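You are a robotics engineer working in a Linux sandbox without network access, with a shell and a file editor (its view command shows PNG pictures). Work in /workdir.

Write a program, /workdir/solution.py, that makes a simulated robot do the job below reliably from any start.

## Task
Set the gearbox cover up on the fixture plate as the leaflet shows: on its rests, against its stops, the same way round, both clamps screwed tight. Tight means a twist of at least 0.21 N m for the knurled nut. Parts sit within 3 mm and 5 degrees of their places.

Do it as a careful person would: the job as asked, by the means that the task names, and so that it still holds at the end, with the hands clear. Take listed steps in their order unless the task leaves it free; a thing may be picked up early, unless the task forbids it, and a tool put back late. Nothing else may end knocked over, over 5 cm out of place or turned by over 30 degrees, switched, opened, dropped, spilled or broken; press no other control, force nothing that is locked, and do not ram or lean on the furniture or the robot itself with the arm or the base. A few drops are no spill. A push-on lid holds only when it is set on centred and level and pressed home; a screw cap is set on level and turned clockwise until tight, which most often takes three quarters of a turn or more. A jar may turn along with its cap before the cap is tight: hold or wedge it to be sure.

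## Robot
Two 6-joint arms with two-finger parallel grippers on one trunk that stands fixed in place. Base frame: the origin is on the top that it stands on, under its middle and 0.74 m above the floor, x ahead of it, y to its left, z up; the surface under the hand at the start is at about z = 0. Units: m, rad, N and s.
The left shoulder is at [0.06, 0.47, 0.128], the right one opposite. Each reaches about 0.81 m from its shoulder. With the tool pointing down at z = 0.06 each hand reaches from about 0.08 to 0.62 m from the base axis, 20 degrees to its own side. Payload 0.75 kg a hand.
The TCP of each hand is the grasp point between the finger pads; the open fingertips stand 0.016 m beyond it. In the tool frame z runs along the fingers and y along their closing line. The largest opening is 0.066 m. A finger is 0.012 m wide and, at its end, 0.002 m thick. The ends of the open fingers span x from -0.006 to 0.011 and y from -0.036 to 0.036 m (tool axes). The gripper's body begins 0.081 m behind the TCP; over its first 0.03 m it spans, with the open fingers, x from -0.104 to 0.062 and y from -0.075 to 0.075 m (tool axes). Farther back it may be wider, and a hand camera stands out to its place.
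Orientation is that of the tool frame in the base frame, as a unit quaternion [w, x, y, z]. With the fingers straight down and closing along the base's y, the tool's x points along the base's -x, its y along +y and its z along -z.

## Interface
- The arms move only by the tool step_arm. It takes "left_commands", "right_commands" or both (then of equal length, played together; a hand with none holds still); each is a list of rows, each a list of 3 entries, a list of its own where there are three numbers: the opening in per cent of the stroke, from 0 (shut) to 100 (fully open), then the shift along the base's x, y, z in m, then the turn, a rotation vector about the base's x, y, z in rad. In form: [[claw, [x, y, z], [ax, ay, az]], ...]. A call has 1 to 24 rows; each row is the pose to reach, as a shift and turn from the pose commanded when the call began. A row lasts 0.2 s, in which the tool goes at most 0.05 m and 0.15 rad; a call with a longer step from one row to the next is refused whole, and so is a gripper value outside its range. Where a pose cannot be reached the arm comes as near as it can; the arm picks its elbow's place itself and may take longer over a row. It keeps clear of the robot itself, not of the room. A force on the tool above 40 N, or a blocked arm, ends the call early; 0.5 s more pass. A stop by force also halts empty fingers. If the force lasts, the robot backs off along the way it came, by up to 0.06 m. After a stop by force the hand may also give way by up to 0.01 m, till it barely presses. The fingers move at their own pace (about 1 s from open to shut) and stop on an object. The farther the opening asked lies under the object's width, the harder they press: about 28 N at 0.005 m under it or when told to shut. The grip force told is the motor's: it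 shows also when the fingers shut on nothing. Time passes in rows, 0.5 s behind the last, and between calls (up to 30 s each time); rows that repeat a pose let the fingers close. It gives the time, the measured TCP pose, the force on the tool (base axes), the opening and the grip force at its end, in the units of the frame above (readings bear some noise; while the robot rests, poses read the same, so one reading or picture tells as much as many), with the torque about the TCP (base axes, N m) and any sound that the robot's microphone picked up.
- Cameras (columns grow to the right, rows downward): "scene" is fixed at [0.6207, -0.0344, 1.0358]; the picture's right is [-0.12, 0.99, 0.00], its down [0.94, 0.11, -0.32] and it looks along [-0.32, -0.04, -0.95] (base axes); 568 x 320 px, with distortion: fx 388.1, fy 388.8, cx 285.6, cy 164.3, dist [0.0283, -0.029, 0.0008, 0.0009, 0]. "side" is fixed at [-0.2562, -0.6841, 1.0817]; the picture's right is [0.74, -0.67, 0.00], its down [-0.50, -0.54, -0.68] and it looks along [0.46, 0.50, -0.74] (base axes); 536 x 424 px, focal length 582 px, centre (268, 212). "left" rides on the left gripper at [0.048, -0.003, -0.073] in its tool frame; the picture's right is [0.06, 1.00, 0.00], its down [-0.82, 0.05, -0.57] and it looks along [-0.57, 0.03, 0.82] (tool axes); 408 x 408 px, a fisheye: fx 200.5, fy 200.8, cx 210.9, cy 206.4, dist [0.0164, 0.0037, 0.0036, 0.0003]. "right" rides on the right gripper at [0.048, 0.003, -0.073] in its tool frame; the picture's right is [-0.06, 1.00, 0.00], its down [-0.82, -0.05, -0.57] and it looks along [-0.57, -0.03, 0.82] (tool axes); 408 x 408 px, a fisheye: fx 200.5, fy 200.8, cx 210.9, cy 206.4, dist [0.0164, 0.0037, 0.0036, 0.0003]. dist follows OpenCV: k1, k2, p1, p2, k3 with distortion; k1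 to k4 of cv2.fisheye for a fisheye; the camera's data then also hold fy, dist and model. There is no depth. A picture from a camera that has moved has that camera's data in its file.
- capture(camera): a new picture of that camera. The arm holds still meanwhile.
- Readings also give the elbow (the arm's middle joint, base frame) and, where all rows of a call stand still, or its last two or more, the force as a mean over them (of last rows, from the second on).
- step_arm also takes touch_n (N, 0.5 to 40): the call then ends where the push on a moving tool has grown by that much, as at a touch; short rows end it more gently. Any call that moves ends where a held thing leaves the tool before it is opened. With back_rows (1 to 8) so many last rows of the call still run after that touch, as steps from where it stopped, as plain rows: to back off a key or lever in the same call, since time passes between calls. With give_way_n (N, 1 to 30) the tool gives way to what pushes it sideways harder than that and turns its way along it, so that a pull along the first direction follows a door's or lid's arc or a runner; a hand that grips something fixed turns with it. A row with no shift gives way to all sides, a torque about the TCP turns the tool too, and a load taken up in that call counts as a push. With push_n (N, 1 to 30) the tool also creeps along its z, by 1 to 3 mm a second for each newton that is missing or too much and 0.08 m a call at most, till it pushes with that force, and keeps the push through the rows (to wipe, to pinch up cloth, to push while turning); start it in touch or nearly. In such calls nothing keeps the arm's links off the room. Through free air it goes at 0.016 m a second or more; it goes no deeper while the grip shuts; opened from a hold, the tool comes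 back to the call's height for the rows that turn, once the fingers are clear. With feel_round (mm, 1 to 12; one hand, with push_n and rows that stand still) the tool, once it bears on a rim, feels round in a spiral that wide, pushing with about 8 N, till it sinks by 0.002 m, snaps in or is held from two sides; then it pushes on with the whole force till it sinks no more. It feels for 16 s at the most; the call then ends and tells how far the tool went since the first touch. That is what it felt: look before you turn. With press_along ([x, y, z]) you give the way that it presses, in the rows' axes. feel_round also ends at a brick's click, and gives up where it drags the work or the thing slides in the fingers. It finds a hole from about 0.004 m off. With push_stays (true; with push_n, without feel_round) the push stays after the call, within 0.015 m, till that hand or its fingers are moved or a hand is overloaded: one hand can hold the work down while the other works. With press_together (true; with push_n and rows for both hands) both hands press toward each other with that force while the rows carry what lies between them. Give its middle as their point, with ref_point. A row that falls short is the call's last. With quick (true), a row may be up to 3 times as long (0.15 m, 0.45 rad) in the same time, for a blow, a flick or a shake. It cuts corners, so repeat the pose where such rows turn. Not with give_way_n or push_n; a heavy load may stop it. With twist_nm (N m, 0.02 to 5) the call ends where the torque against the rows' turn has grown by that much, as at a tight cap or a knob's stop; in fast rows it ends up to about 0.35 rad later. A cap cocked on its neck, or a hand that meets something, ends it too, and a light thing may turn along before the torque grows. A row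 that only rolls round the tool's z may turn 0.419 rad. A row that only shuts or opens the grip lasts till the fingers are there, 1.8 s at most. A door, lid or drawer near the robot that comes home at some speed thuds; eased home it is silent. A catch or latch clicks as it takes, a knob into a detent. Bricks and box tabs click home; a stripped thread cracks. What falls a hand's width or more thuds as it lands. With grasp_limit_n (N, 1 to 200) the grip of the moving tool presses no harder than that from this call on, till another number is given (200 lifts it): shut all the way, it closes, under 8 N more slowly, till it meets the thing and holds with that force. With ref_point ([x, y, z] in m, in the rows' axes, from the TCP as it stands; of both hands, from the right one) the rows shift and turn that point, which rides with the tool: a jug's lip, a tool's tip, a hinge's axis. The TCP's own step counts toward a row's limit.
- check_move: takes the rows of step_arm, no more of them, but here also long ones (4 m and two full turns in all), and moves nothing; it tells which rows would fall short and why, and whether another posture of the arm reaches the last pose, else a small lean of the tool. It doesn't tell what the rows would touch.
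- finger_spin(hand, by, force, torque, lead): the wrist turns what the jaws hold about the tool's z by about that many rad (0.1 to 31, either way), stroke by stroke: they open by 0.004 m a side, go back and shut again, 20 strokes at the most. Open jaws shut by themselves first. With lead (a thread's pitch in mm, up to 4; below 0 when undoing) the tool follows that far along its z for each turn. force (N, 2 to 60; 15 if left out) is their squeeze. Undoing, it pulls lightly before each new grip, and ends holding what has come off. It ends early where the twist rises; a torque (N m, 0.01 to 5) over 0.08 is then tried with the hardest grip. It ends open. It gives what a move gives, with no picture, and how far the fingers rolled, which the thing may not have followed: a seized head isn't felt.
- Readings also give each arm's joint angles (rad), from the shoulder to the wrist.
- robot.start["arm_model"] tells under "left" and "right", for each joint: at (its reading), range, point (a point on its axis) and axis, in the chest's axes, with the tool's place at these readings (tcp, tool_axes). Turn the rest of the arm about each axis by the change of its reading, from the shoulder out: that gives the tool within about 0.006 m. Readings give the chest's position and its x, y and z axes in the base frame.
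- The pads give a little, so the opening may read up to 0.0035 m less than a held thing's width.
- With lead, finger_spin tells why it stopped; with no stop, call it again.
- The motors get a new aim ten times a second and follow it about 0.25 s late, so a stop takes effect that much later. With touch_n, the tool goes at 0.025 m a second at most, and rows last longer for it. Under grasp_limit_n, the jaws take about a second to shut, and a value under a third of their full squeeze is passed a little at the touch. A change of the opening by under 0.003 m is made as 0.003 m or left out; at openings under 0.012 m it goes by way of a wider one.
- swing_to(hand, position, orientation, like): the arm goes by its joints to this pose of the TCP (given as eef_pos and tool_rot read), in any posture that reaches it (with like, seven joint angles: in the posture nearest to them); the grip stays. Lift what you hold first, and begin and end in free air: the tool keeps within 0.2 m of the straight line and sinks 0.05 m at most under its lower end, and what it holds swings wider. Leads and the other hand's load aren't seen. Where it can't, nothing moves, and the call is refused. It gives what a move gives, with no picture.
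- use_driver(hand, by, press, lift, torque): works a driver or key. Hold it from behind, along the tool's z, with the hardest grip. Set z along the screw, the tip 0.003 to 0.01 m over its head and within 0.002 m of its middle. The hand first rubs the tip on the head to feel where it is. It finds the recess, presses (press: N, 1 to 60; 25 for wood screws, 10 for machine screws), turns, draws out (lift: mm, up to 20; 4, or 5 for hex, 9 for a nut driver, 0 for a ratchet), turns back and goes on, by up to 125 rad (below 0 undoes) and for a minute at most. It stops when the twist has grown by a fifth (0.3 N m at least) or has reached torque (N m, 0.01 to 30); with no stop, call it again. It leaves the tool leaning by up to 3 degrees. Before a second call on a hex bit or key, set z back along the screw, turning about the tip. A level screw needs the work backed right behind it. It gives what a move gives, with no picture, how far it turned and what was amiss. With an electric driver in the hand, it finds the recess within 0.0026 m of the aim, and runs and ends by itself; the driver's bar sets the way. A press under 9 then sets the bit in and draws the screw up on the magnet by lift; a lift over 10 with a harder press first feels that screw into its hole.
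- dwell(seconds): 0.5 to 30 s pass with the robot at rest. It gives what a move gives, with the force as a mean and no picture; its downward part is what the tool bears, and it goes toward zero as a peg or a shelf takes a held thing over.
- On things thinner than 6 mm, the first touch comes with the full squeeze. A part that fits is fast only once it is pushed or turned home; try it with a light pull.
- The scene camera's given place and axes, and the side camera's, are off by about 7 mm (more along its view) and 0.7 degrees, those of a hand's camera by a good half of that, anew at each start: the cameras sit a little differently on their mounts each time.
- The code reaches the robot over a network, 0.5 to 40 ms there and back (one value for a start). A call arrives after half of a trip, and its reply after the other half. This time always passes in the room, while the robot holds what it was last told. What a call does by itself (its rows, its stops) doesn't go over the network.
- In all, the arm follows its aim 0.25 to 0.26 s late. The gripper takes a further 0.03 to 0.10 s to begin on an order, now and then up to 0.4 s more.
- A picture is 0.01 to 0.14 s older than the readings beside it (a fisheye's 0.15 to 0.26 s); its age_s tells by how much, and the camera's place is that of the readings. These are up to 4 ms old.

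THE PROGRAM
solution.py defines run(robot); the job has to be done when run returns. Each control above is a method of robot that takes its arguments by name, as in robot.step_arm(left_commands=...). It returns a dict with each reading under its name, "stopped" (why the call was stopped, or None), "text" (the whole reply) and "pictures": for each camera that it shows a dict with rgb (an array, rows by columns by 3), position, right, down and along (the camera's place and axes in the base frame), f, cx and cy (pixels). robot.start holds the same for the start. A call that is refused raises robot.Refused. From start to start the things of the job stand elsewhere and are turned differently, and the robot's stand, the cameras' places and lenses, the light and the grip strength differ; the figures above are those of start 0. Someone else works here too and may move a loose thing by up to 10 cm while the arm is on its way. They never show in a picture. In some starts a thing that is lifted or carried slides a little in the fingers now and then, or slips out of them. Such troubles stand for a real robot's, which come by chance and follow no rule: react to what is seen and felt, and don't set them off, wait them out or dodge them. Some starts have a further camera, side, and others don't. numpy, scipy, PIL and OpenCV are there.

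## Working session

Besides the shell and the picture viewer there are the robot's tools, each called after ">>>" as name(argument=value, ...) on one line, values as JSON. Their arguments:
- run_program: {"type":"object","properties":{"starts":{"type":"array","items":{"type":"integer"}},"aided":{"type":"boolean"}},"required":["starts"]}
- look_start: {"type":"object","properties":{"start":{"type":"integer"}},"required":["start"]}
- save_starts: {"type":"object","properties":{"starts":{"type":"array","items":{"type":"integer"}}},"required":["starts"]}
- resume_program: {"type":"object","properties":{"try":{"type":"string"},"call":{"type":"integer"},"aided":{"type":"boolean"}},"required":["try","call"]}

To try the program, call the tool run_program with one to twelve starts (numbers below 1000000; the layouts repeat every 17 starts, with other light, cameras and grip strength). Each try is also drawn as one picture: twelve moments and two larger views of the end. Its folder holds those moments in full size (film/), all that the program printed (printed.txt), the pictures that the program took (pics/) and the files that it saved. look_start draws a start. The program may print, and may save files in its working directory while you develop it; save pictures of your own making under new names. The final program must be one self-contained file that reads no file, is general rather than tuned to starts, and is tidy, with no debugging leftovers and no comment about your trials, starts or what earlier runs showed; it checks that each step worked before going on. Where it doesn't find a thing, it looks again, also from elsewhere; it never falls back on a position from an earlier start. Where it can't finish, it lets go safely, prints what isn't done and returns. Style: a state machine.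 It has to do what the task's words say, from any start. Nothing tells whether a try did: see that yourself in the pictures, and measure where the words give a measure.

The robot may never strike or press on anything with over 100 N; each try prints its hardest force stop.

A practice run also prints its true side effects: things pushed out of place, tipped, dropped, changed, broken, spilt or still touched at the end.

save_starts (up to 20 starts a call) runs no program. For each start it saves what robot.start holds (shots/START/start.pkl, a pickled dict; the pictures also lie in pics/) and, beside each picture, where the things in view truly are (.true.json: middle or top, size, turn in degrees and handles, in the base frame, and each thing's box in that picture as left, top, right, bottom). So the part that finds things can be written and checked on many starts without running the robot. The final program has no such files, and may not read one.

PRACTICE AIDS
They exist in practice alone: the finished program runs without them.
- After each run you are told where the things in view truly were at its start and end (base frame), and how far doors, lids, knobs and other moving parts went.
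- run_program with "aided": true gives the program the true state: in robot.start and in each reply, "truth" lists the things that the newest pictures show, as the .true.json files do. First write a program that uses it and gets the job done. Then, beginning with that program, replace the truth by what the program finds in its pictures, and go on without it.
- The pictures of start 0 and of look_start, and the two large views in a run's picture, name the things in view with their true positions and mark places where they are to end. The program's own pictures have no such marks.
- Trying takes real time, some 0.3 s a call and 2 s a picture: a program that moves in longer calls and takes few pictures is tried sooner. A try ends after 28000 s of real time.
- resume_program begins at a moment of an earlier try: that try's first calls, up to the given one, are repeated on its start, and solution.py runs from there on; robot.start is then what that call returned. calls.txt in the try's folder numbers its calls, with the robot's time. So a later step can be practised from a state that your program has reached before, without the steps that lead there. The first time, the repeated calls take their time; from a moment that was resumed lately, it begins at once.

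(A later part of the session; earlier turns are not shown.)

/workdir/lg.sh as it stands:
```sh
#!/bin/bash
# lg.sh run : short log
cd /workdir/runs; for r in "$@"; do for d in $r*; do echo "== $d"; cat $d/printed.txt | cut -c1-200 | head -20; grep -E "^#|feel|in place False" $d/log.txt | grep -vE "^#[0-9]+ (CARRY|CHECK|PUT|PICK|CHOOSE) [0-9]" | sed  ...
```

>>> run_program(starts=[16,19,6,37,38,42,43,44,46,47,49,50], aided=true)

```text
start 16: the program ran to its end; ended at 1218 s after 369 calls; force stops 0; side effects: fixture stop1 is still touched; picture: runs/027_start16/film.png
truly, at the start (base frame, m): fixture plate middle [0.292, -0.09, 0.054], turned -90.0 degrees; rest button middle [0.269, 0.1, 0.025], turned 8.0 degrees; rest button middle [0.446, 0.243, 0.025], turned -155.0 degrees; rest button middle [0.299, 0.244, 0.025], turned -62.0 degrees; stop post middle [0.448, -0.129, 0.033], turned 155.0 degrees; stop post middle [0.363, 0.169, 0.022], turned 111.0 degrees; stop post middle [0.315, 0.157, 0.021], turned 114.0 degrees; cast gearbox cover middle [0.422, 0.14, 0.025], turned 93.0 degrees; heel clamp middle [0.38, -0.28, 0.041], turned -90.0 degrees; heel clamp middle [0.38, -0.36, 0.041], turned -90.0 degrees; knurled nut middle [0.272, -0.28, 0.02], turned -90.0 degrees; knurled nut middle [0.275, -0.449, 0.013], turned 1.0 degrees; measuring fixture kit board middle [0.322, -0.09, 0.012], turned -90.0 degrees; clamp holder middle [0.382, -0.32, 0.036], turned -90.0 degrees; leaflet middle [0.589, -0.05, 0.133], turned -90.0 degrees; red test lead middle [0.356, 0.315, 0.003]
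truly, at the end (base frame, m): fixture plate middle [0.292, -0.09, 0.054], turned -90.0 degrees; rest button middle [0.305, -0.09, 0.037], turned 49.0 degrees; rest button middle [0.28, -0.14, 0.037], turned 83.0 degrees; rest button middle [0.279, -0.04, 0.037], turned -16.0 degrees; stop post middle [0.304, -0.015, 0.045], turned 169.0 degrees; stop post middle [0.195, 0.087, 0.053], turned 112.0 degrees; stop post middle [0.329, -0.04, 0.045], turned -64.0 degrees; cast gearbox cover middle [0.422, 0.14, 0.025], turned 93.0 degrees; heel clamp middle [0.38, -0.28, 0.041], turned -90.0 degrees; heel clamp middle [0.38, -0.36, 0.041], turned -90.0 degrees; knurled nut middle [0.272, -0.28, 0.02], turned -90.0 degrees; knurled nut middle [0.276, -0.449, 0.013], turned 2.0 degrees; red banana plug middle [0.202, 0.295, 0.006], turned -90.0 degrees; measuring fixture kit board middle [0.322, -0.09, 0.012], turned -90.0 degrees; red banana plug middle [0.202, 0.335, 0.006], turned -90.0 degrees; red test lead middle [0.356, 0.315, 0.003]
HAND_OVER: the left arm cannot follow a planned way
RECOVER: the left arm cannot follow a planned way
RECOVER: the left arm cannot follow a planned way
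RECOVER: the left arm cannot follow a planned way
RECOVER: the left arm cannot follow a planned way
RECOVER: the left arm cannot follow a planned way
RECOVER: the left arm cannot follow a planned way
RECOVER: the left arm cannot follow a planned way

start 19: the program ran to its end; ended at 1939 s after 741 calls; force stops 0; side effects: none; picture: runs/027_start19/film.png
truly, at the start (base frame, m): fixture plate middle [0.292, -0.09, 0.054], turned -90.0 degrees; rest button middle [0.31, 0.208, 0.02], turned 66.0 degrees; rest button middle [0.294, 0.243, 0.025], turned 81.0 degrees; rest button middle [0.373, 0.253, 0.025], turned 48.0 degrees; stop post middle [0.43, -0.048, 0.033], turned 140.0 degrees; stop post middle [0.449, 0.24, 0.033], turned -163.0 degrees; stop post middle [0.515, 0.199, 0.009], turned 90.0 degrees; cast gearbox cover middle [0.422, 0.14, 0.025], turned 93.0 degrees; heel clamp middle [0.38, -0.28, 0.041], turned -90.0 degrees; heel clamp middle [0.38, -0.36, 0.041], turned -90.0 degrees; knurled nut middle [0.291, -0.397, 0.02], turned 130.0 degrees; knurled nut middle [0.36, -0.456, 0.013], turned 32.0 degrees; measuring fixture kit board middle [0.322, -0.09, 0.012], turned -90.0 degrees; clamp holder middle [0.382, -0.32, 0.036], turned -90.0 degrees; red test lead middle [0.356, 0.315, 0.003]; red banana plug middle [0.202, 0.295, 0.006], turned -90.0 degrees
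truly, at the end (base frame, m): fixture plate middle [0.292, -0.09, 0.054], turned -90.0 degrees; rest button middle [0.28, -0.14, 0.037], turned -72.0 degrees; stop post middle [0.33, -0.04, 0.045], turned -169.0 degrees; stop post middle [0.305, -0.014, 0.046], turned 165.0 degrees; stop post middle [0.33, -0.14, 0.045], turned -56.0 degrees; cast gearbox cover middle [0.293, -0.088, 0.063], turned -90.0 degrees; heel clamp middle [0.254, -0.039, 0.055], turned -90.0 degrees; heel clamp middle [0.254, -0.139, 0.055], turned -90.0 degrees; knurled nut middle [0.255, -0.04, 0.083], turned 136.0 degrees; knurled nut middle [0.255, -0.14, 0.083], turned 109.0 degrees; yellow banana plug middle [0.202, 0.38, 0.006], turned -90.0 degrees; red banana plug middle [0.202, 0.335, 0.006], turned -90.0 degrees; red banana plug middle [0.202, 0.295, 0.006], turned -90.0 degrees; black banana plug middle [0.202, -0.475, 0.006], turned -90.0 degrees; clamp holder middle [0.382, -0.32, 0.036], turned -90.0 degrees; yellow test lead middle [0.356, 0.4, 0.003]

start 6: the program ran to its end; ended at 1859 s after 729 calls; force stops 0; side effects: none; picture: runs/027_start6/film.png
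truly, at the start (base frame, m): fixture plate middle [0.375, -0.067, 0.054], turned -23.0 degrees; rest button middle [0.375, 0.164, 0.02], turned 157.0 degrees; rest button middle [0.385, 0.248, 0.025], turned 117.0 degrees; rest button middle [0.47, 0.252, 0.025], turned -160.0 degrees; stop post middle [0.363, 0.076, 0.021], turned -41.0 degrees; stop post middle [0.427, 0.241, 0.033], turned -100.0 degrees; stop post middle [0.351, 0.227, 0.021], turned 145.0 degrees; cast gearbox cover middle [0.472, 0.14, 0.025], turned 93.0 degrees; heel clamp middle [0.43, -0.28, 0.041], turned -90.0 degrees; heel clamp middle [0.43, -0.36, 0.041], turned -90.0 degrees; knurled nut middle [0.322, -0.28, 0.02], turned -90.0 degrees; knurled nut middle [0.353, -0.344, 0.02], turned 156.0 degrees; measuring fixture kit board middle [0.372, -0.09, 0.012], turned -90.0 degrees; red banana plug middle [0.252, 0.295, 0.006], turned -90.0 degrees; red test lead middle [0.406, 0.315, 0.003]; red banana plug middle [0.252, 0.335, 0.006], turned -90.0 degrees
truly, at the end (base frame, m): fixture plate middle [0.375, -0.067, 0.054], turned -23.0 degrees; rest button middle [0.417, -0.098, 0.037], turned -125.0 degrees; rest button middle [0.38, -0.056, 0.037], turned 27.0 degrees; rest button middle [0.324, -0.06, 0.037], turned -141.0 degrees; stop post middle [0.436, -0.052, 0.045], turned 100.0 degrees; stop post middle [0.31, -0.027, 0.045], turned -130.0 degrees; stop post middle [0.344, -0.013, 0.045], turned -37.0 degrees; cast gearbox cover middle [0.375, -0.066, 0.063], turned -23.0 degrees; heel clamp middle [0.314, -0.083, 0.055], turned -23.0 degrees; heel clamp middle [0.407, -0.123, 0.055], turned -23.0 degrees; knurled nut middle [0.407, -0.121, 0.083], turned -161.0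 degrees; knurled nut middle [0.314, -0.082, 0.083], turned 111.0 degrees; yellow banana plug middle [0.252, 0.38, 0.006], turned -90.0 degrees; red banana plug middle [0.252, 0.335, 0.006], turned -90.0 degrees; yellow banana plug middle [0.252, 0.42, 0.006], turned -90.0 degrees; red banana plug middle [0.252, 0.295, 0.006], turned -90.0 degrees

start 37: the program ran to its end; ended at 1916 s after 730 calls; force stops 0; side effects: none; picture: runs/027_start37/film.png
truly, at the start (base frame, m): fixture plate middle [0.292, -0.09, 0.054], turned -90.0 degrees; rest button middle [0.243, 0.211, 0.02], turned -110.0 degrees; rest button middle [0.268, 0.05, 0.02], turned -23.0 degrees; rest button middle [0.476, 0.215, 0.025], turned 165.0 degrees; stop post middle [0.328, 0.101, 0.021], turned 154.0 degrees; stop post middle [0.389, 0.285, 0.012], turned -14.0 degrees; stop post middle [0.305, 0.188, 0.033], turned 38.0 degrees; cast gearbox cover middle [0.422, 0.14, 0.025], turned 93.0 degrees; heel clamp middle [0.38, -0.28, 0.041], turned -90.0 degrees; heel clamp middle [0.38, -0.36, 0.041], turned -90.0 degrees; knurled nut middle [0.272, -0.245, 0.02], turned 22.0 degrees; knurled nut middle [0.363, -0.454, 0.013], turned -2.0 degrees; measuring fixture kit board middle [0.322, -0.09, 0.012], turned -90.0 degrees; leaflet middle [0.589, -0.05, 0.133], turned -90.0 degrees; clamp holder middle [0.382, -0.32, 0.036], turned -90.0 degrees; red test lead middle [0.356, 0.315, 0.003]
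truly, at the end (base frame, m): fixture plate middle [0.292, -0.09, 0.054], turned -90.0 degrees; rest button middle [0.28, -0.14, 0.037], turned -58.0 degrees; rest button middle [0.305, -0.09, 0.037], turned -108.0 degrees; rest button middle [0.28, -0.04, 0.037], turned -14.0 degrees; stop post middle [0.33, -0.041, 0.045], turned -104.0 degrees; stop post middle [0.33, -0.14, 0.045], turned 139.0 degrees; stop post middle [0.305, -0.014, 0.046], turned -14.0 degrees; cast gearbox cover middle [0.291, -0.087, 0.063], turned -93.0 degrees; heel clamp middle [0.254, -0.141, 0.055], turned -90.0 degrees; heel clamp middle [0.252, -0.041, 0.055], turned -90.0 degrees; knurled nut middle [0.255, -0.04, 0.083], turned -21.0 degrees; knurled nut middle [0.255, -0.14, 0.083], turned 39.0 degrees; yellow banana plug middle [0.202, 0.38, 0.006], turned -90.0 degrees; red banana plug middle [0.202, 0.335, 0.006], turned -90.0 degrees; yellow banana plug middle [0.202, 0.42, 0.006], turned -90.0 degrees; red banana plug middle [0.202, 0.295, 0.006], turned -90.0 degrees

start 38: the program ran to its end; ended at 1772 s after 713 calls; force stops 0; side effects: none; picture: runs/027_start38/film.png
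truly, at the start (base frame, m): fixture plate middle [0.394, -0.042, 0.054], turned -73.0 degrees; rest button middle [0.35, 0.239, 0.025], turned -103.0 degrees; rest button middle [0.433, 0.292, 0.025], turned -87.0 degrees; rest button middle [0.308, 0.217, 0.02], turned -159.0 degrees; stop post middle [0.362, 0.138, 0.033], turned -84.0 degrees; stop post middle [0.47, 0.309, 0.033], turned -139.0 degrees; stop post middle [0.525, 0.246, 0.033], turned -96.0 degrees; cast gearbox cover middle [0.472, 0.19, 0.025], turned 93.0 degrees; heel clamp middle [0.43, -0.23, 0.041], turned -90.0 degrees; heel clamp middle [0.43, -0.31, 0.041], turned -90.0 degrees; knurled nut middle [0.322, -0.23, 0.02], turned -90.0 degrees; knurled nut middle [0.351, -0.317, 0.02], turned 147.0 degrees; measuring fixture kit board middle [0.372, -0.04, 0.012], turned -90.0 degrees; clamp holder middle [0.432, -0.27, 0.036], turned -90.0 degrees; red banana plug middle [0.252, 0.345, 0.006], turned -90.0 degrees; red test lead middle [0.406, 0.365, 0.003]
truly, at the end (base frame, m): fixture plate middle [0.394, -0.042, 0.054], turned -73.0 degrees; rest button middle [0.397, -0.094, 0.037], turned 49.0 degrees; stop post middle [0.445, -0.079, 0.045], turned -28.0 degrees; stop post middle [0.416, 0.017, 0.045], turned 154.0 degrees; stop post middle [0.384, 0.034, 0.046], turned -118.0 degrees; cast gearbox cover middle [0.394, -0.04, 0.063], turned -73.0 degrees; heel clamp middle [0.342, -0.006, 0.055], turned -73.0 degrees; heel clamp middle [0.371, -0.101, 0.055], turned -73.0 degrees; knurled nut middle [0.373, -0.101, 0.083], turned -136.0 degrees; knurled nut middle [0.344, -0.005, 0.083], turned 144.0 degrees; red banana plug middle [0.252, 0.345, 0.006], turned -90.0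 degrees; red banana plug middle [0.252, 0.385, 0.006], turned -90.0 degrees; black banana plug middle [0.252, -0.425, 0.006], turned -90.0 degrees; yellow banana plug middle [0.252, 0.43, 0.006], turned -90.0 degrees; black banana plug middle [0.252, -0.465, 0.006], turned -90.0 degrees; yellow banana plug middle [0.252, 0.47, 0.006], turned -90.0 degrees

start 42: the program ran to its end; ended at 1758 s after 696 calls; force stops 0; side effects: none; picture: runs/027_start42/film.png
truly, at the start (base frame, m): fixture plate middle [0.342, -0.04, 0.054], turned -90.0 degrees; rest button middle [0.37, 0.185, 0.025], turned -76.0 degrees; rest button middle [0.343, 0.233, 0.025], turned -68.0 degrees; rest button middle [0.459, 0.299, 0.025], turned -159.0 degrees; stop post middle [0.479, 0.077, 0.033], turned -36.0 degrees; stop post middle [0.398, 0.28, 0.033], turned 103.0 degrees; stop post middle [0.333, 0.17, 0.033], turned 23.0 degrees; cast gearbox cover middle [0.472, 0.19, 0.025], turned 93.0 degrees; heel clamp middle [0.43, -0.23, 0.041], turned -90.0 degrees; heel clamp middle [0.43, -0.31, 0.041], turned -90.0 degrees; knurled nut middle [0.351, -0.264, 0.02], turned 149.0 degrees; knurled nut middle [0.406, -0.4, 0.012], turned -65.0 degrees; measuring fixture kit board middle [0.372, -0.04, 0.012], turned -90.0 degrees; clamp holder middle [0.432, -0.27, 0.036], turned -90.0 degrees; red banana plug middle [0.252, 0.345, 0.006], turned -90.0 degrees; red test lead middle [0.406, 0.365, 0.003]
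truly, at the end (base frame, m): fixture plate middle [0.342, -0.04, 0.054], turned -90.0 degrees; rest button middle [0.355, -0.04, 0.037], turned -120.0 degrees; rest button middle [0.33, -0.09, 0.037], turned 158.0 degrees; rest button middle [0.329, 0.01, 0.037], turned -129.0 degrees; stop post middle [0.38, -0.09, 0.045], turned 15.0 degrees; stop post middle [0.38, 0.01, 0.045], turned 105.0 degrees; stop post middle [0.354, 0.036, 0.046], turned 13.0 degrees; cast gearbox cover middle [0.343, -0.038, 0.063], turned -90.0 degrees; heel clamp middle [0.303, -0.09, 0.055], turned -91.0 degrees; heel clamp middle [0.303, 0.01, 0.055], turned -90.0 degrees; knurled nut middle [0.305, 0.01, 0.083], turned 80.0 degrees; knurled nut middle [0.305, -0.09, 0.083], turned -51.0 degrees; red banana plug middle [0.252, 0.345, 0.006], turned -90.0 degrees; red banana plug middle [0.252, 0.385, 0.006], turned -90.0 degrees; black banana plug middle [0.252, -0.425, 0.006], turned -90.0 degrees; yellow banana plug middle [0.252, 0.43, 0.006], turned -90.0 degrees

start 43: the program did not end by itself; ended at 195 s after 94 calls; force stops 0; side effects: none; picture: runs/027_start43/film.png
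truly, at the start (base frame, m): fixture plate middle [0.342, -0.04, 0.054], turned -90.0 degrees; rest button middle [0.334, 0.158, 0.02], turned -163.0 degrees; rest button middle [0.476, 0.283, 0.025], turned -48.0 degrees; rest button middle [0.604, 0.251, 0.008], turned -122.0 degrees; stop post middle [0.477, -0.061, 0.033], turned -21.0 degrees; stop post middle [0.322, 0.223, 0.033], turned 75.0 degrees; stop post middle [0.433, 0.321, 0.021], turned -156.0 degrees; cast gearbox cover middle [0.472, 0.19, 0.025], turned 93.0 degrees; heel clamp middle [0.43, -0.23, 0.041], turned -90.0 degrees; heel clamp middle [0.43, -0.31, 0.041], turned -90.0 degrees; knurled nut middle [0.391, -0.399, 0.013], turned 89.0 degrees; knurled nut middle [0.356, -0.307, 0.02], turned -42.0 degrees; measuring fixture kit board middle [0.372, -0.04, 0.012], turned -90.0 degrees; clamp holder middle [0.432, -0.27, 0.036], turned -90.0 degrees; red banana plug middle [0.252, 0.345, 0.006], turned -90.0 degrees; leaflet middle [0.639, 0.0, 0.133], turned -90.0 degrees
truly, at the end (base frame, m): fixture plate middle [0.342, -0.04, 0.054], turned -90.0 degrees; rest button middle [0.334, 0.158, 0.02], turned -163.0 degrees; rest button middle [0.476, 0.283, 0.025], turned -48.0 degrees; rest button middle [0.604, 0.251, 0.008], turned -122.0 degrees; stop post middle [0.477, -0.061, 0.033], turned -21.0 degrees; stop post middle [0.322, 0.223, 0.033], turned 75.0 degrees; stop post middle [0.433, 0.321, 0.021], turned -156.0 degrees; cast gearbox cover middle [0.472, 0.19, 0.025], turned 93.0 degrees; heel clamp middle [0.43, -0.23, 0.041], turned -90.0 degrees; heel clamp middle [0.43, -0.31, 0.041], turned -90.0 degrees; knurled nut middle [0.391, -0.399, 0.013], turned 89.0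 degrees; knurled nut middle [0.356, -0.307, 0.02], turned -42.0 degrees; black test lead middle [0.406, -0.445, 0.003]; red banana plug middle [0.252, 0.345, 0.006], turned -90.0 degrees; red banana plug middle [0.252, 0.385, 0.006], turned -90.0 degrees; yellow banana plug middle [0.252, 0.43, 0.006], turned -90.0 degrees

start 44: the program ran to its end; ended at 2004 s after 860 calls; force stops 0; side effects: none; picture: runs/027_start44/film.png
truly, at the start (base frame, m): fixture plate middle [0.342, -0.09, 0.054], turned -90.0 degrees; rest button middle [0.405, 0.207, 0.025], turned -116.0 degrees; rest button middle [0.363, 0.162, 0.025], turned -72.0 degrees; rest button middle [0.384, 0.269, 0.013], turned 164.0 degrees; stop post middle [0.497, -0.076, 0.033], turned 44.0 degrees; stop post middle [0.322, 0.216, 0.033], turned -121.0 degrees; stop post middle [0.484, 0.245, 0.033], turned 143.0 degrees; cast gearbox cover middle [0.472, 0.14, 0.025], turned 93.0 degrees; heel clamp middle [0.43, -0.28, 0.041], turned -90.0 degrees; heel clamp middle [0.43, -0.36, 0.041], turned -90.0 degrees; knurled nut middle [0.45, -0.449, 0.013], turned 121.0 degrees; knurled nut middle [0.363, -0.455, 0.013], turned -5.0 degrees; measuring fixture kit board middle [0.372, -0.09, 0.012], turned -90.0 degrees; red banana plug middle [0.252, 0.295, 0.006], turned -90.0 degrees; red test lead middle [0.406, 0.315, 0.003]; red banana plug middle [0.252, 0.335, 0.006], turned -90.0 degrees
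truly, at the end (base frame, m): fixture plate middle [0.342, -0.09, 0.054], turned -90.0 degrees; rest button middle [0.329, -0.14, 0.037], turned 149.0 degrees; rest button middle [0.329, -0.041, 0.037], turned 17.0 degrees; rest button middle [0.354, -0.091, 0.037], turned 180.0 degrees; stop post middle [0.38, -0.04, 0.045], turned 78.0 degrees; stop post middle [0.354, -0.014, 0.046], turned -78.0 degrees; stop post middle [0.38, -0.14, 0.045], turned 78.0 degrees; cast gearbox cover middle [0.343, -0.088, 0.063], turned -90.0 degrees; heel clamp middle [0.303, -0.141, 0.055], turned -91.0 degrees; heel clamp middle [0.302, -0.041, 0.055], turned -90.0 degrees; knurled nut middle [0.305, -0.04, 0.083], turned -156.0 degrees; knurled nut middle [0.305, -0.14, 0.083], turned -2.0 degrees; yellow banana plug middle [0.252, 0.38, 0.006], turned -90.0 degrees; red banana plug middle [0.252, 0.335, 0.006], turned -90.0 degrees; yellow banana plug middle [0.252, 0.42, 0.006], turned -90.0 degrees; red banana plug middle [0.252, 0.295, 0.006], turned -90.0 degrees

start 46: the program ran to its end; ended at 2005 s after 761 calls; force stops 0; side effects: none; picture: runs/027_start46/film.png
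truly, at the start (base frame, m): fixture plate middle [0.342, -0.09, 0.054], turned -90.0 degrees; rest button middle [0.439, 0.272, 0.013], turned -69.0 degrees; rest button middle [0.373, 0.254, 0.025], turned -127.0 degrees; rest button middle [0.593, 0.203, 0.013], turned 83.0 degrees; stop post middle [0.345, 0.129, 0.022], turned -59.0 degrees; stop post middle [0.39, 0.215, 0.033], turned -9.0 degrees; stop post middle [0.335, 0.241, 0.033], turned -124.0 degrees; cast gearbox cover middle [0.472, 0.14, 0.025], turned 93.0 degrees; heel clamp middle [0.43, -0.28, 0.041], turned -90.0 degrees; heel clamp middle [0.43, -0.36, 0.041], turned -90.0 degrees; knurled nut middle [0.321, -0.306, 0.02], turned -95.0 degrees; knurled nut middle [0.504, -0.403, 0.02], turned 83.0 degrees; measuring fixture kit board middle [0.372, -0.09, 0.012], turned -90.0 degrees; clamp holder middle [0.432, -0.32, 0.036], turned -90.0 degrees; red banana plug middle [0.252, 0.295, 0.006], turned -90.0 degrees; red test lead middle [0.406, 0.315, 0.003]
truly, at the end (base frame, m): fixture plate middle [0.342, -0.09, 0.054], turned -90.0 degrees; rest button middle [0.329, -0.04, 0.037], turned -159.0 degrees; rest button middle [0.354, -0.09, 0.037], turned -55.0 degrees; rest button middle [0.329, -0.14, 0.037], turned 0.0 degrees; stop post middle [0.38, -0.14, 0.045], turned 105.0 degrees; stop post middle [0.38, -0.04, 0.045], turned 14.0 degrees; stop post middle [0.354, -0.014, 0.046], turned -105.0 degrees; cast gearbox cover middle [0.343, -0.088, 0.063], turned -90.0 degrees; heel clamp middle [0.303, -0.139, 0.055], turned -90.0 degrees; heel clamp middle [0.303, -0.04, 0.055], turned -90.0 degrees; knurled nut middle [0.305, -0.14, 0.083], turned -112.0 degrees; knurled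 nut middle [0.305, -0.04, 0.083], turned 103.0 degrees; yellow banana plug middle [0.252, 0.38, 0.006], turned -90.0 degrees; red banana plug middle [0.252, 0.335, 0.006], turned -90.0 degrees; yellow banana plug middle [0.252, 0.42, 0.006], turned -90.0 degrees; red banana plug middle [0.252, 0.295, 0.006], turned -90.0 degrees

start 47: the program ran to its end; ended at 1923 s after 808 calls; force stops 0; side effects: none; picture: runs/027_start47/film.png
truly, at the start (base frame, m): fixture plate middle [0.29, -0.103, 0.054], turned -173.0 degrees; rest button middle [0.324, 0.178, 0.025], turned 45.0 degrees; rest button middle [0.296, 0.232, 0.025], turned 97.0 degrees; rest button middle [0.277, 0.195, 0.026], turned -90.0 degrees; stop post middle [0.437, 0.019, 0.033], turned 168.0 degrees; stop post middle [0.26, 0.182, 0.021], turned 22.0 degrees; stop post middle [0.349, 0.218, 0.033], turned 75.0 degrees; cast gearbox cover middle [0.422, 0.14, 0.025], turned 93.0 degrees; heel clamp middle [0.38, -0.28, 0.041], turned -90.0 degrees; heel clamp middle [0.38, -0.36, 0.041], turned -90.0 degrees; knurled nut middle [0.272, -0.28, 0.02], turned -90.0 degrees; knurled nut middle [0.463, -0.335, 0.02], turned -157.0 degrees; measuring fixture kit board middle [0.322, -0.09, 0.012], turned -90.0 degrees; clamp holder middle [0.382, -0.32, 0.036], turned -90.0 degrees; leaflet middle [0.594, -0.025, 0.133], turned -90.0 degrees; red banana plug middle [0.202, 0.295, 0.006], turned -90.0 degrees
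truly, at the end (base frame, m): fixture plate middle [0.29, -0.103, 0.054], turned -173.0 degrees; rest button middle [0.292, -0.115, 0.037], turned 15.0 degrees; rest button middle [0.239, -0.096, 0.037], turned 99.0 degrees; rest button middle [0.338, -0.084, 0.037], turned -148.0 degrees; stop post middle [0.345, -0.135, 0.045], turned 142.0 degrees; stop post middle [0.246, -0.147, 0.045], turned 142.0 degrees; stop post middle [0.367, -0.106, 0.046], turned -42.0 degrees; cast gearbox cover middle [0.292, -0.104, 0.063], turned -173.0 degrees; heel clamp middle [0.236, -0.069, 0.055], turned -173.0 degrees; heel clamp middle [0.335, -0.058, 0.055], turned -173.0 degrees; knurled nut middle [0.236, -0.072, 0.083], turned -116.0 degrees; knurled nut middle [0.335, -0.06, 0.083], turned 176.0 degrees; yellow banana plug middle [0.202, 0.38, 0.006], turned -90.0 degrees; red banana plug middle [0.202, 0.335, 0.006], turned -90.0 degrees; yellow banana plug middle [0.202, 0.42, 0.006], turned -90.0 degrees; red banana plug middle [0.202, 0.295, 0.006], turned -90.0 degrees
PUT: the clamp has tipped over on the stud

start 49: the program ran to its end; ended at 1759 s after 730 calls; force stops 0; side effects: none; picture: runs/027_start49/film.png
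truly, at the start (base frame, m): fixture plate middle [0.342, -0.09, 0.054], turned -90.0 degrees; rest button middle [0.328, 0.213, 0.025], turned 76.0 degrees; rest button middle [0.41, 0.16, 0.025], turned -136.0 degrees; rest button middle [0.497, 0.238, 0.025], turned 122.0 degrees; stop post middle [0.455, -0.057, 0.033], turned 6.0 degrees; stop post middle [0.381, 0.244, 0.033], turned 140.0 degrees; stop post middle [0.42, 0.257, 0.033], turned 161.0 degrees; cast gearbox cover middle [0.472, 0.14, 0.025], turned 93.0 degrees; heel clamp middle [0.43, -0.28, 0.041], turned -90.0 degrees; heel clamp middle [0.43, -0.36, 0.041], turned -90.0 degrees; knurled nut middle [0.325, -0.375, 0.02], turned -104.0 degrees; knurled nut middle [0.385, -0.427, 0.02], turned -126.0 degrees; measuring fixture kit board middle [0.372, -0.09, 0.012], turned -90.0 degrees; clamp holder middle [0.432, -0.32, 0.036], turned -90.0 degrees; red banana plug middle [0.252, 0.295, 0.006], turned -90.0 degrees; red test lead middle [0.406, 0.315, 0.003]
truly, at the end (base frame, m): fixture plate middle [0.342, -0.09, 0.054], turned -90.0 degrees; rest button middle [0.329, -0.04, 0.037], turned 166.0 degrees; rest button middle [0.329, -0.14, 0.037], turned 149.0 degrees; rest button middle [0.354, -0.091, 0.037], turned 77.0 degrees; stop post middle [0.355, -0.014, 0.046], turned 14.0 degrees; stop post middle [0.38, -0.14, 0.045], turned 105.0 degrees; stop post middle [0.38, -0.04, 0.045], turned -165.0 degrees; cast gearbox cover middle [0.343, -0.088, 0.063], turned -90.0 degrees; heel clamp middle [0.303, -0.04, 0.055], turned -90.0 degrees; heel clamp middle [0.303, -0.14, 0.055], turned -90.0 degrees; knurled nut middle [0.305, -0.14, 0.083], turned -99.0 degrees; knurled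 nut middle [0.305, -0.04, 0.083], turned -121.0 degrees; red banana plug middle [0.252, 0.335, 0.006], turned -90.0 degrees; red banana plug middle [0.252, 0.295, 0.006], turned -90.0 degrees; black banana plug middle [0.252, -0.475, 0.006], turned -90.0 degrees; black banana plug middle [0.252, -0.515, 0.006], turned -90.0 degrees

start 50: the program ran to its end; ended at 2241 s after 736 calls; force stops 0; side effects: fixture rest2 on the floor; picture: runs/027_start50/film.png
truly, at the start (base frame, m): fixture plate middle [0.292, -0.09, 0.054], turned -90.0 degrees; rest button middle [0.269, 0.1, 0.025], turned 8.0 degrees; rest button middle [0.446, 0.243, 0.025], turned -155.0 degrees; rest button middle [0.299, 0.244, 0.025], turned -62.0 degrees; stop post middle [0.448, -0.129, 0.033], turned 155.0 degrees; stop post middle [0.363, 0.169, 0.022], turned 111.0 degrees; stop post middle [0.315, 0.157, 0.021], turned 114.0 degrees; cast gearbox cover middle [0.422, 0.14, 0.025], turned 93.0 degrees; heel clamp middle [0.38, -0.28, 0.041], turned -90.0 degrees; heel clamp middle [0.38, -0.36, 0.041], turned -90.0 degrees; knurled nut middle [0.272, -0.28, 0.02], turned -90.0 degrees; knurled nut middle [0.275, -0.449, 0.013], turned 1.0 degrees; measuring fixture kit board middle [0.322, -0.09, 0.012], turned -90.0 degrees; red test lead middle [0.356, 0.315, 0.003]; clamp holder middle [0.382, -0.32, 0.036], turned -90.0 degrees; red banana plug middle [0.202, 0.295, 0.006], turned -90.0 degrees
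truly, at the end (base frame, m): 
LAY_DOWN: the left arm was stopped: stopped in row 11 (left hand): the held thing left the tool; the commanded pose is now the measured one
CHOOSE: no rest is in sight
CHOOSE: no rest is in sight
INSPECT: the rest is not where it seemed to be
CHOOSE: no rest is in sight
CHOOSE: no rest is in sight
INSPECT: the rest is not where it seemed to be
CHOOSE: no rest is in sight
```

```bash
cd /workdir; ls runs/027_start43; cat runs/027_start43/printed.txt | tail -20; tail -3 runs/027_start43/log.txt | cut -c1-200; tail -2 runs/027_start43/calls.txt | cut -c1-200; W=170 ./lg.sh 027_start16 | tail -24 | head -16;  W=170 ./lg.sh 027_start50 | sed -n 10,22p
```

```text
calls.txt
cp_0000_CALIBRATE.pkl
cp_0050_SURVEY.pkl
film
film.png
log.txt
pics
printed.txt
replies.txt
solution.py
views.pkl
#0 CALIBRATE 4s cpu t=106 [1.3, -2.5, 0.0, 0.0, 0.0, 0.5]
    #52+1 grip left 66 -> 66.1 
    #53+1 grip right 66 -> 66.1 
93 194.7 s step_arm
94 194.7 s capture
RECOVER: the left arm cannot follow a planned way
RECOVER: the left arm cannot follow a planned way
RECOVER: the left arm cannot follow a planned way
#0 CALIBRATE t=116 [1.7, -0.8, 0.0, 0.0, 0.0, 0.6]
#53 SURVEY t=204 cover(423,143,20 t0 s0.73) clamp(384,-276,58 t0 s0.75) clamp(384,-356,58 t0 s0.74) stop(451,-124,38 t0 s0.79) stop(320,161,21 t88 s0.70) stop(368,173,21 
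#95 INSPECT t=229 rest at C3 <- rest(299,246,29 t0 s0.81) L0>L0 site 0.7 err[1.3, 0.0, -0.0] t0/0
#125 INSPECT t=332 rest at C7 <- rest(270,102,30 t0 s0.65) R16>R16 site 1.7 err[65.6, -57.8, 0.2] t0/180
#135 INSPECT t=388 rest at C7 <- rest(446,246,29 t0 s0.82) L0>L0 stage[231.2, 12.1, 42.0] 2.1 err[1.0, -0.6, -0.2] t0/0
#197 INSPECT t=588 rest at D5 <- rest(205,159,20 t179 s0.73) L180>R0 site 2.5 err[1.4, 0.2, 0.4] t179/180
#213 HAND_OVER t=680 
#247 INSPECT t=754 stop at D2 <- stop(450,-125,37 t0 s0.81) R0>R0 site 0.0 err[-0.4, -0.3, -0.2] t0/0
#279 INSPECT t=856 stop at E3 <- stop(320,161,21 t88 s0.73) L105>R0 site 2.7 err[0.8, -0.2, -0.1] t88/90
#297 HAND_OVER t=975 
#329 INSPECT t=1054 stop at E7 <- stop(368,173,21 t88 s0.74) None err[1.3, -0.6, -0.7] t88/90
#349 LAY_DOWN SETBACK t=1140 
#354 INSPECT t=1166 stop at E7 <- stop(201,92,21 t90 s0.76) L105>R0 site 2.6 err[1.2, 0.4, -0.0] t90/90
#0 CALIBRATE t=117 [1.8, 0.1, 0.0, 0.0, 0.0, 0.5]
#53 SURVEY t=207 cover(423,144,20 t0 s0.75) clamp(384,-356,58 t0 s0.79) clamp(383,-276,57 t0 s0.73) stop(319,161,20 t91 s0.73) stop(450,-124,38 t0 s0.74) stop(368,174,21 
#96 INSPECT t=231 rest at C3 <- rest(298,247,29 t0 s0.75) L0>L0 site 0.7 err[-71.0, 45.4, 4.8] t0/90
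#104 INSPECT t=275 rest at C3 <- rest(446,247,30 t0 s0.79) L0>L0 site 0.7 err[0.8, 0.3, 0.3] t0/0
#134 INSPECT t=392 rest at C7 <- rest(270,102,30 t0 s0.67) R16>R16 site 1.6 err[0.4, 0.1, 0.5] t0/0
#170 INSPECT t=503 rest at D5 <- rest(366,205,20 t86 s0.59) None err[0.5, 0.9, -0.1] t86/90
#186 LAY_DOWN SETBACK t=582 
#187 RECOVER t=595 
#193 SURVEY t=685 cover(422,144,20 t0 s0.75) clamp(385,-356,58 t0 s0.86) clamp(384,-275,57 t0 s0.77) stop(451,-124,38 t0 s0.74) stop(319,162,22 t91 s0.70) stop(368,173,21
#234 INSPECT t=740 rest at D5 <- rest(204,379,9 t71 s0.32) None 
#243 CHOOSE SETBACK t=740 rest at D5 <- rest(204,379,9 t71 s0.32) None
#243 RECOVER t=766 
#247 SURVEY t=958 cover(422,144,20 t0 s0.85) clamp(384,-356,58 t0 s0.82) clamp(383,-276,58 t0 s0.81) stop(450,-124,38 t0 s0.78) stop(368,174,22 t88 s0.72) stop(320,162,22
```

```bash
cd /workdir && ls && wc -l src/*.py && cat mk.sh lg.sh && ls runs | tail -30 && free -m
```

```text
__pycache__
build.py
dev
ed.py
lg.sh
mk.sh
p1.py
p2.py
p3.py
p4.py
p5.py
p6.py
p7.py
p8.py
pics
runs
sheet.py
shots
solution.py
src
src_024
start0
up.py
v
   190 src/a_base.py
   257 src/b_arm.py
   101 src/c_view.py
   141 src/d_plate.py
    91 src/e_parts.py
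   177 src/f_match.py
   341 src/g_world.py
   210 src/h_plan.py
   624 src/i_job.py
  2132 total
#!/bin/bash
# mk.sh [python lines...] : dev build with options
cd /workdir; printf '%s\n' "$@" > dev/opt.py; python build.py dev/base.py dev/j.py dev/opt.py; python -m py_compile solution.py; rm -rf __pycache__/solution*
#!/bin/bash
# lg.sh run : short log
cd /workdir/runs; for r in "$@"; do for d in $r*; do echo "== $d"; cat $d/printed.txt | cut -c1-200 | head -20; grep -E "^#|feel|in place False" $d/log.txt | grep -vE "^#[0-9]+ (CARRY|CHECK|PUT|PICK|CHOOSE) [0-9]" | sed -E 's/ [0-9]+s cpu//' | cut -c1-${W:-130}; done; done
024_start4
024_start5
024_start6
024_start8
024_start9
025_start6
026_start0
026_start10
026_start12
026_start16
026_start19
026_start24
026_start26
026_start28
026_start31
026_start35
026_start5
026_start6
027_start16
027_start19
027_start37
027_start38
027_start42
027_start43
027_start44
027_start46
027_start47
027_start49
027_start50
027_start6
               total        used        free      shared  buff/cache   available
Mem:            3984         302        3739          13         133        3681
Swap:              0           0           0
```

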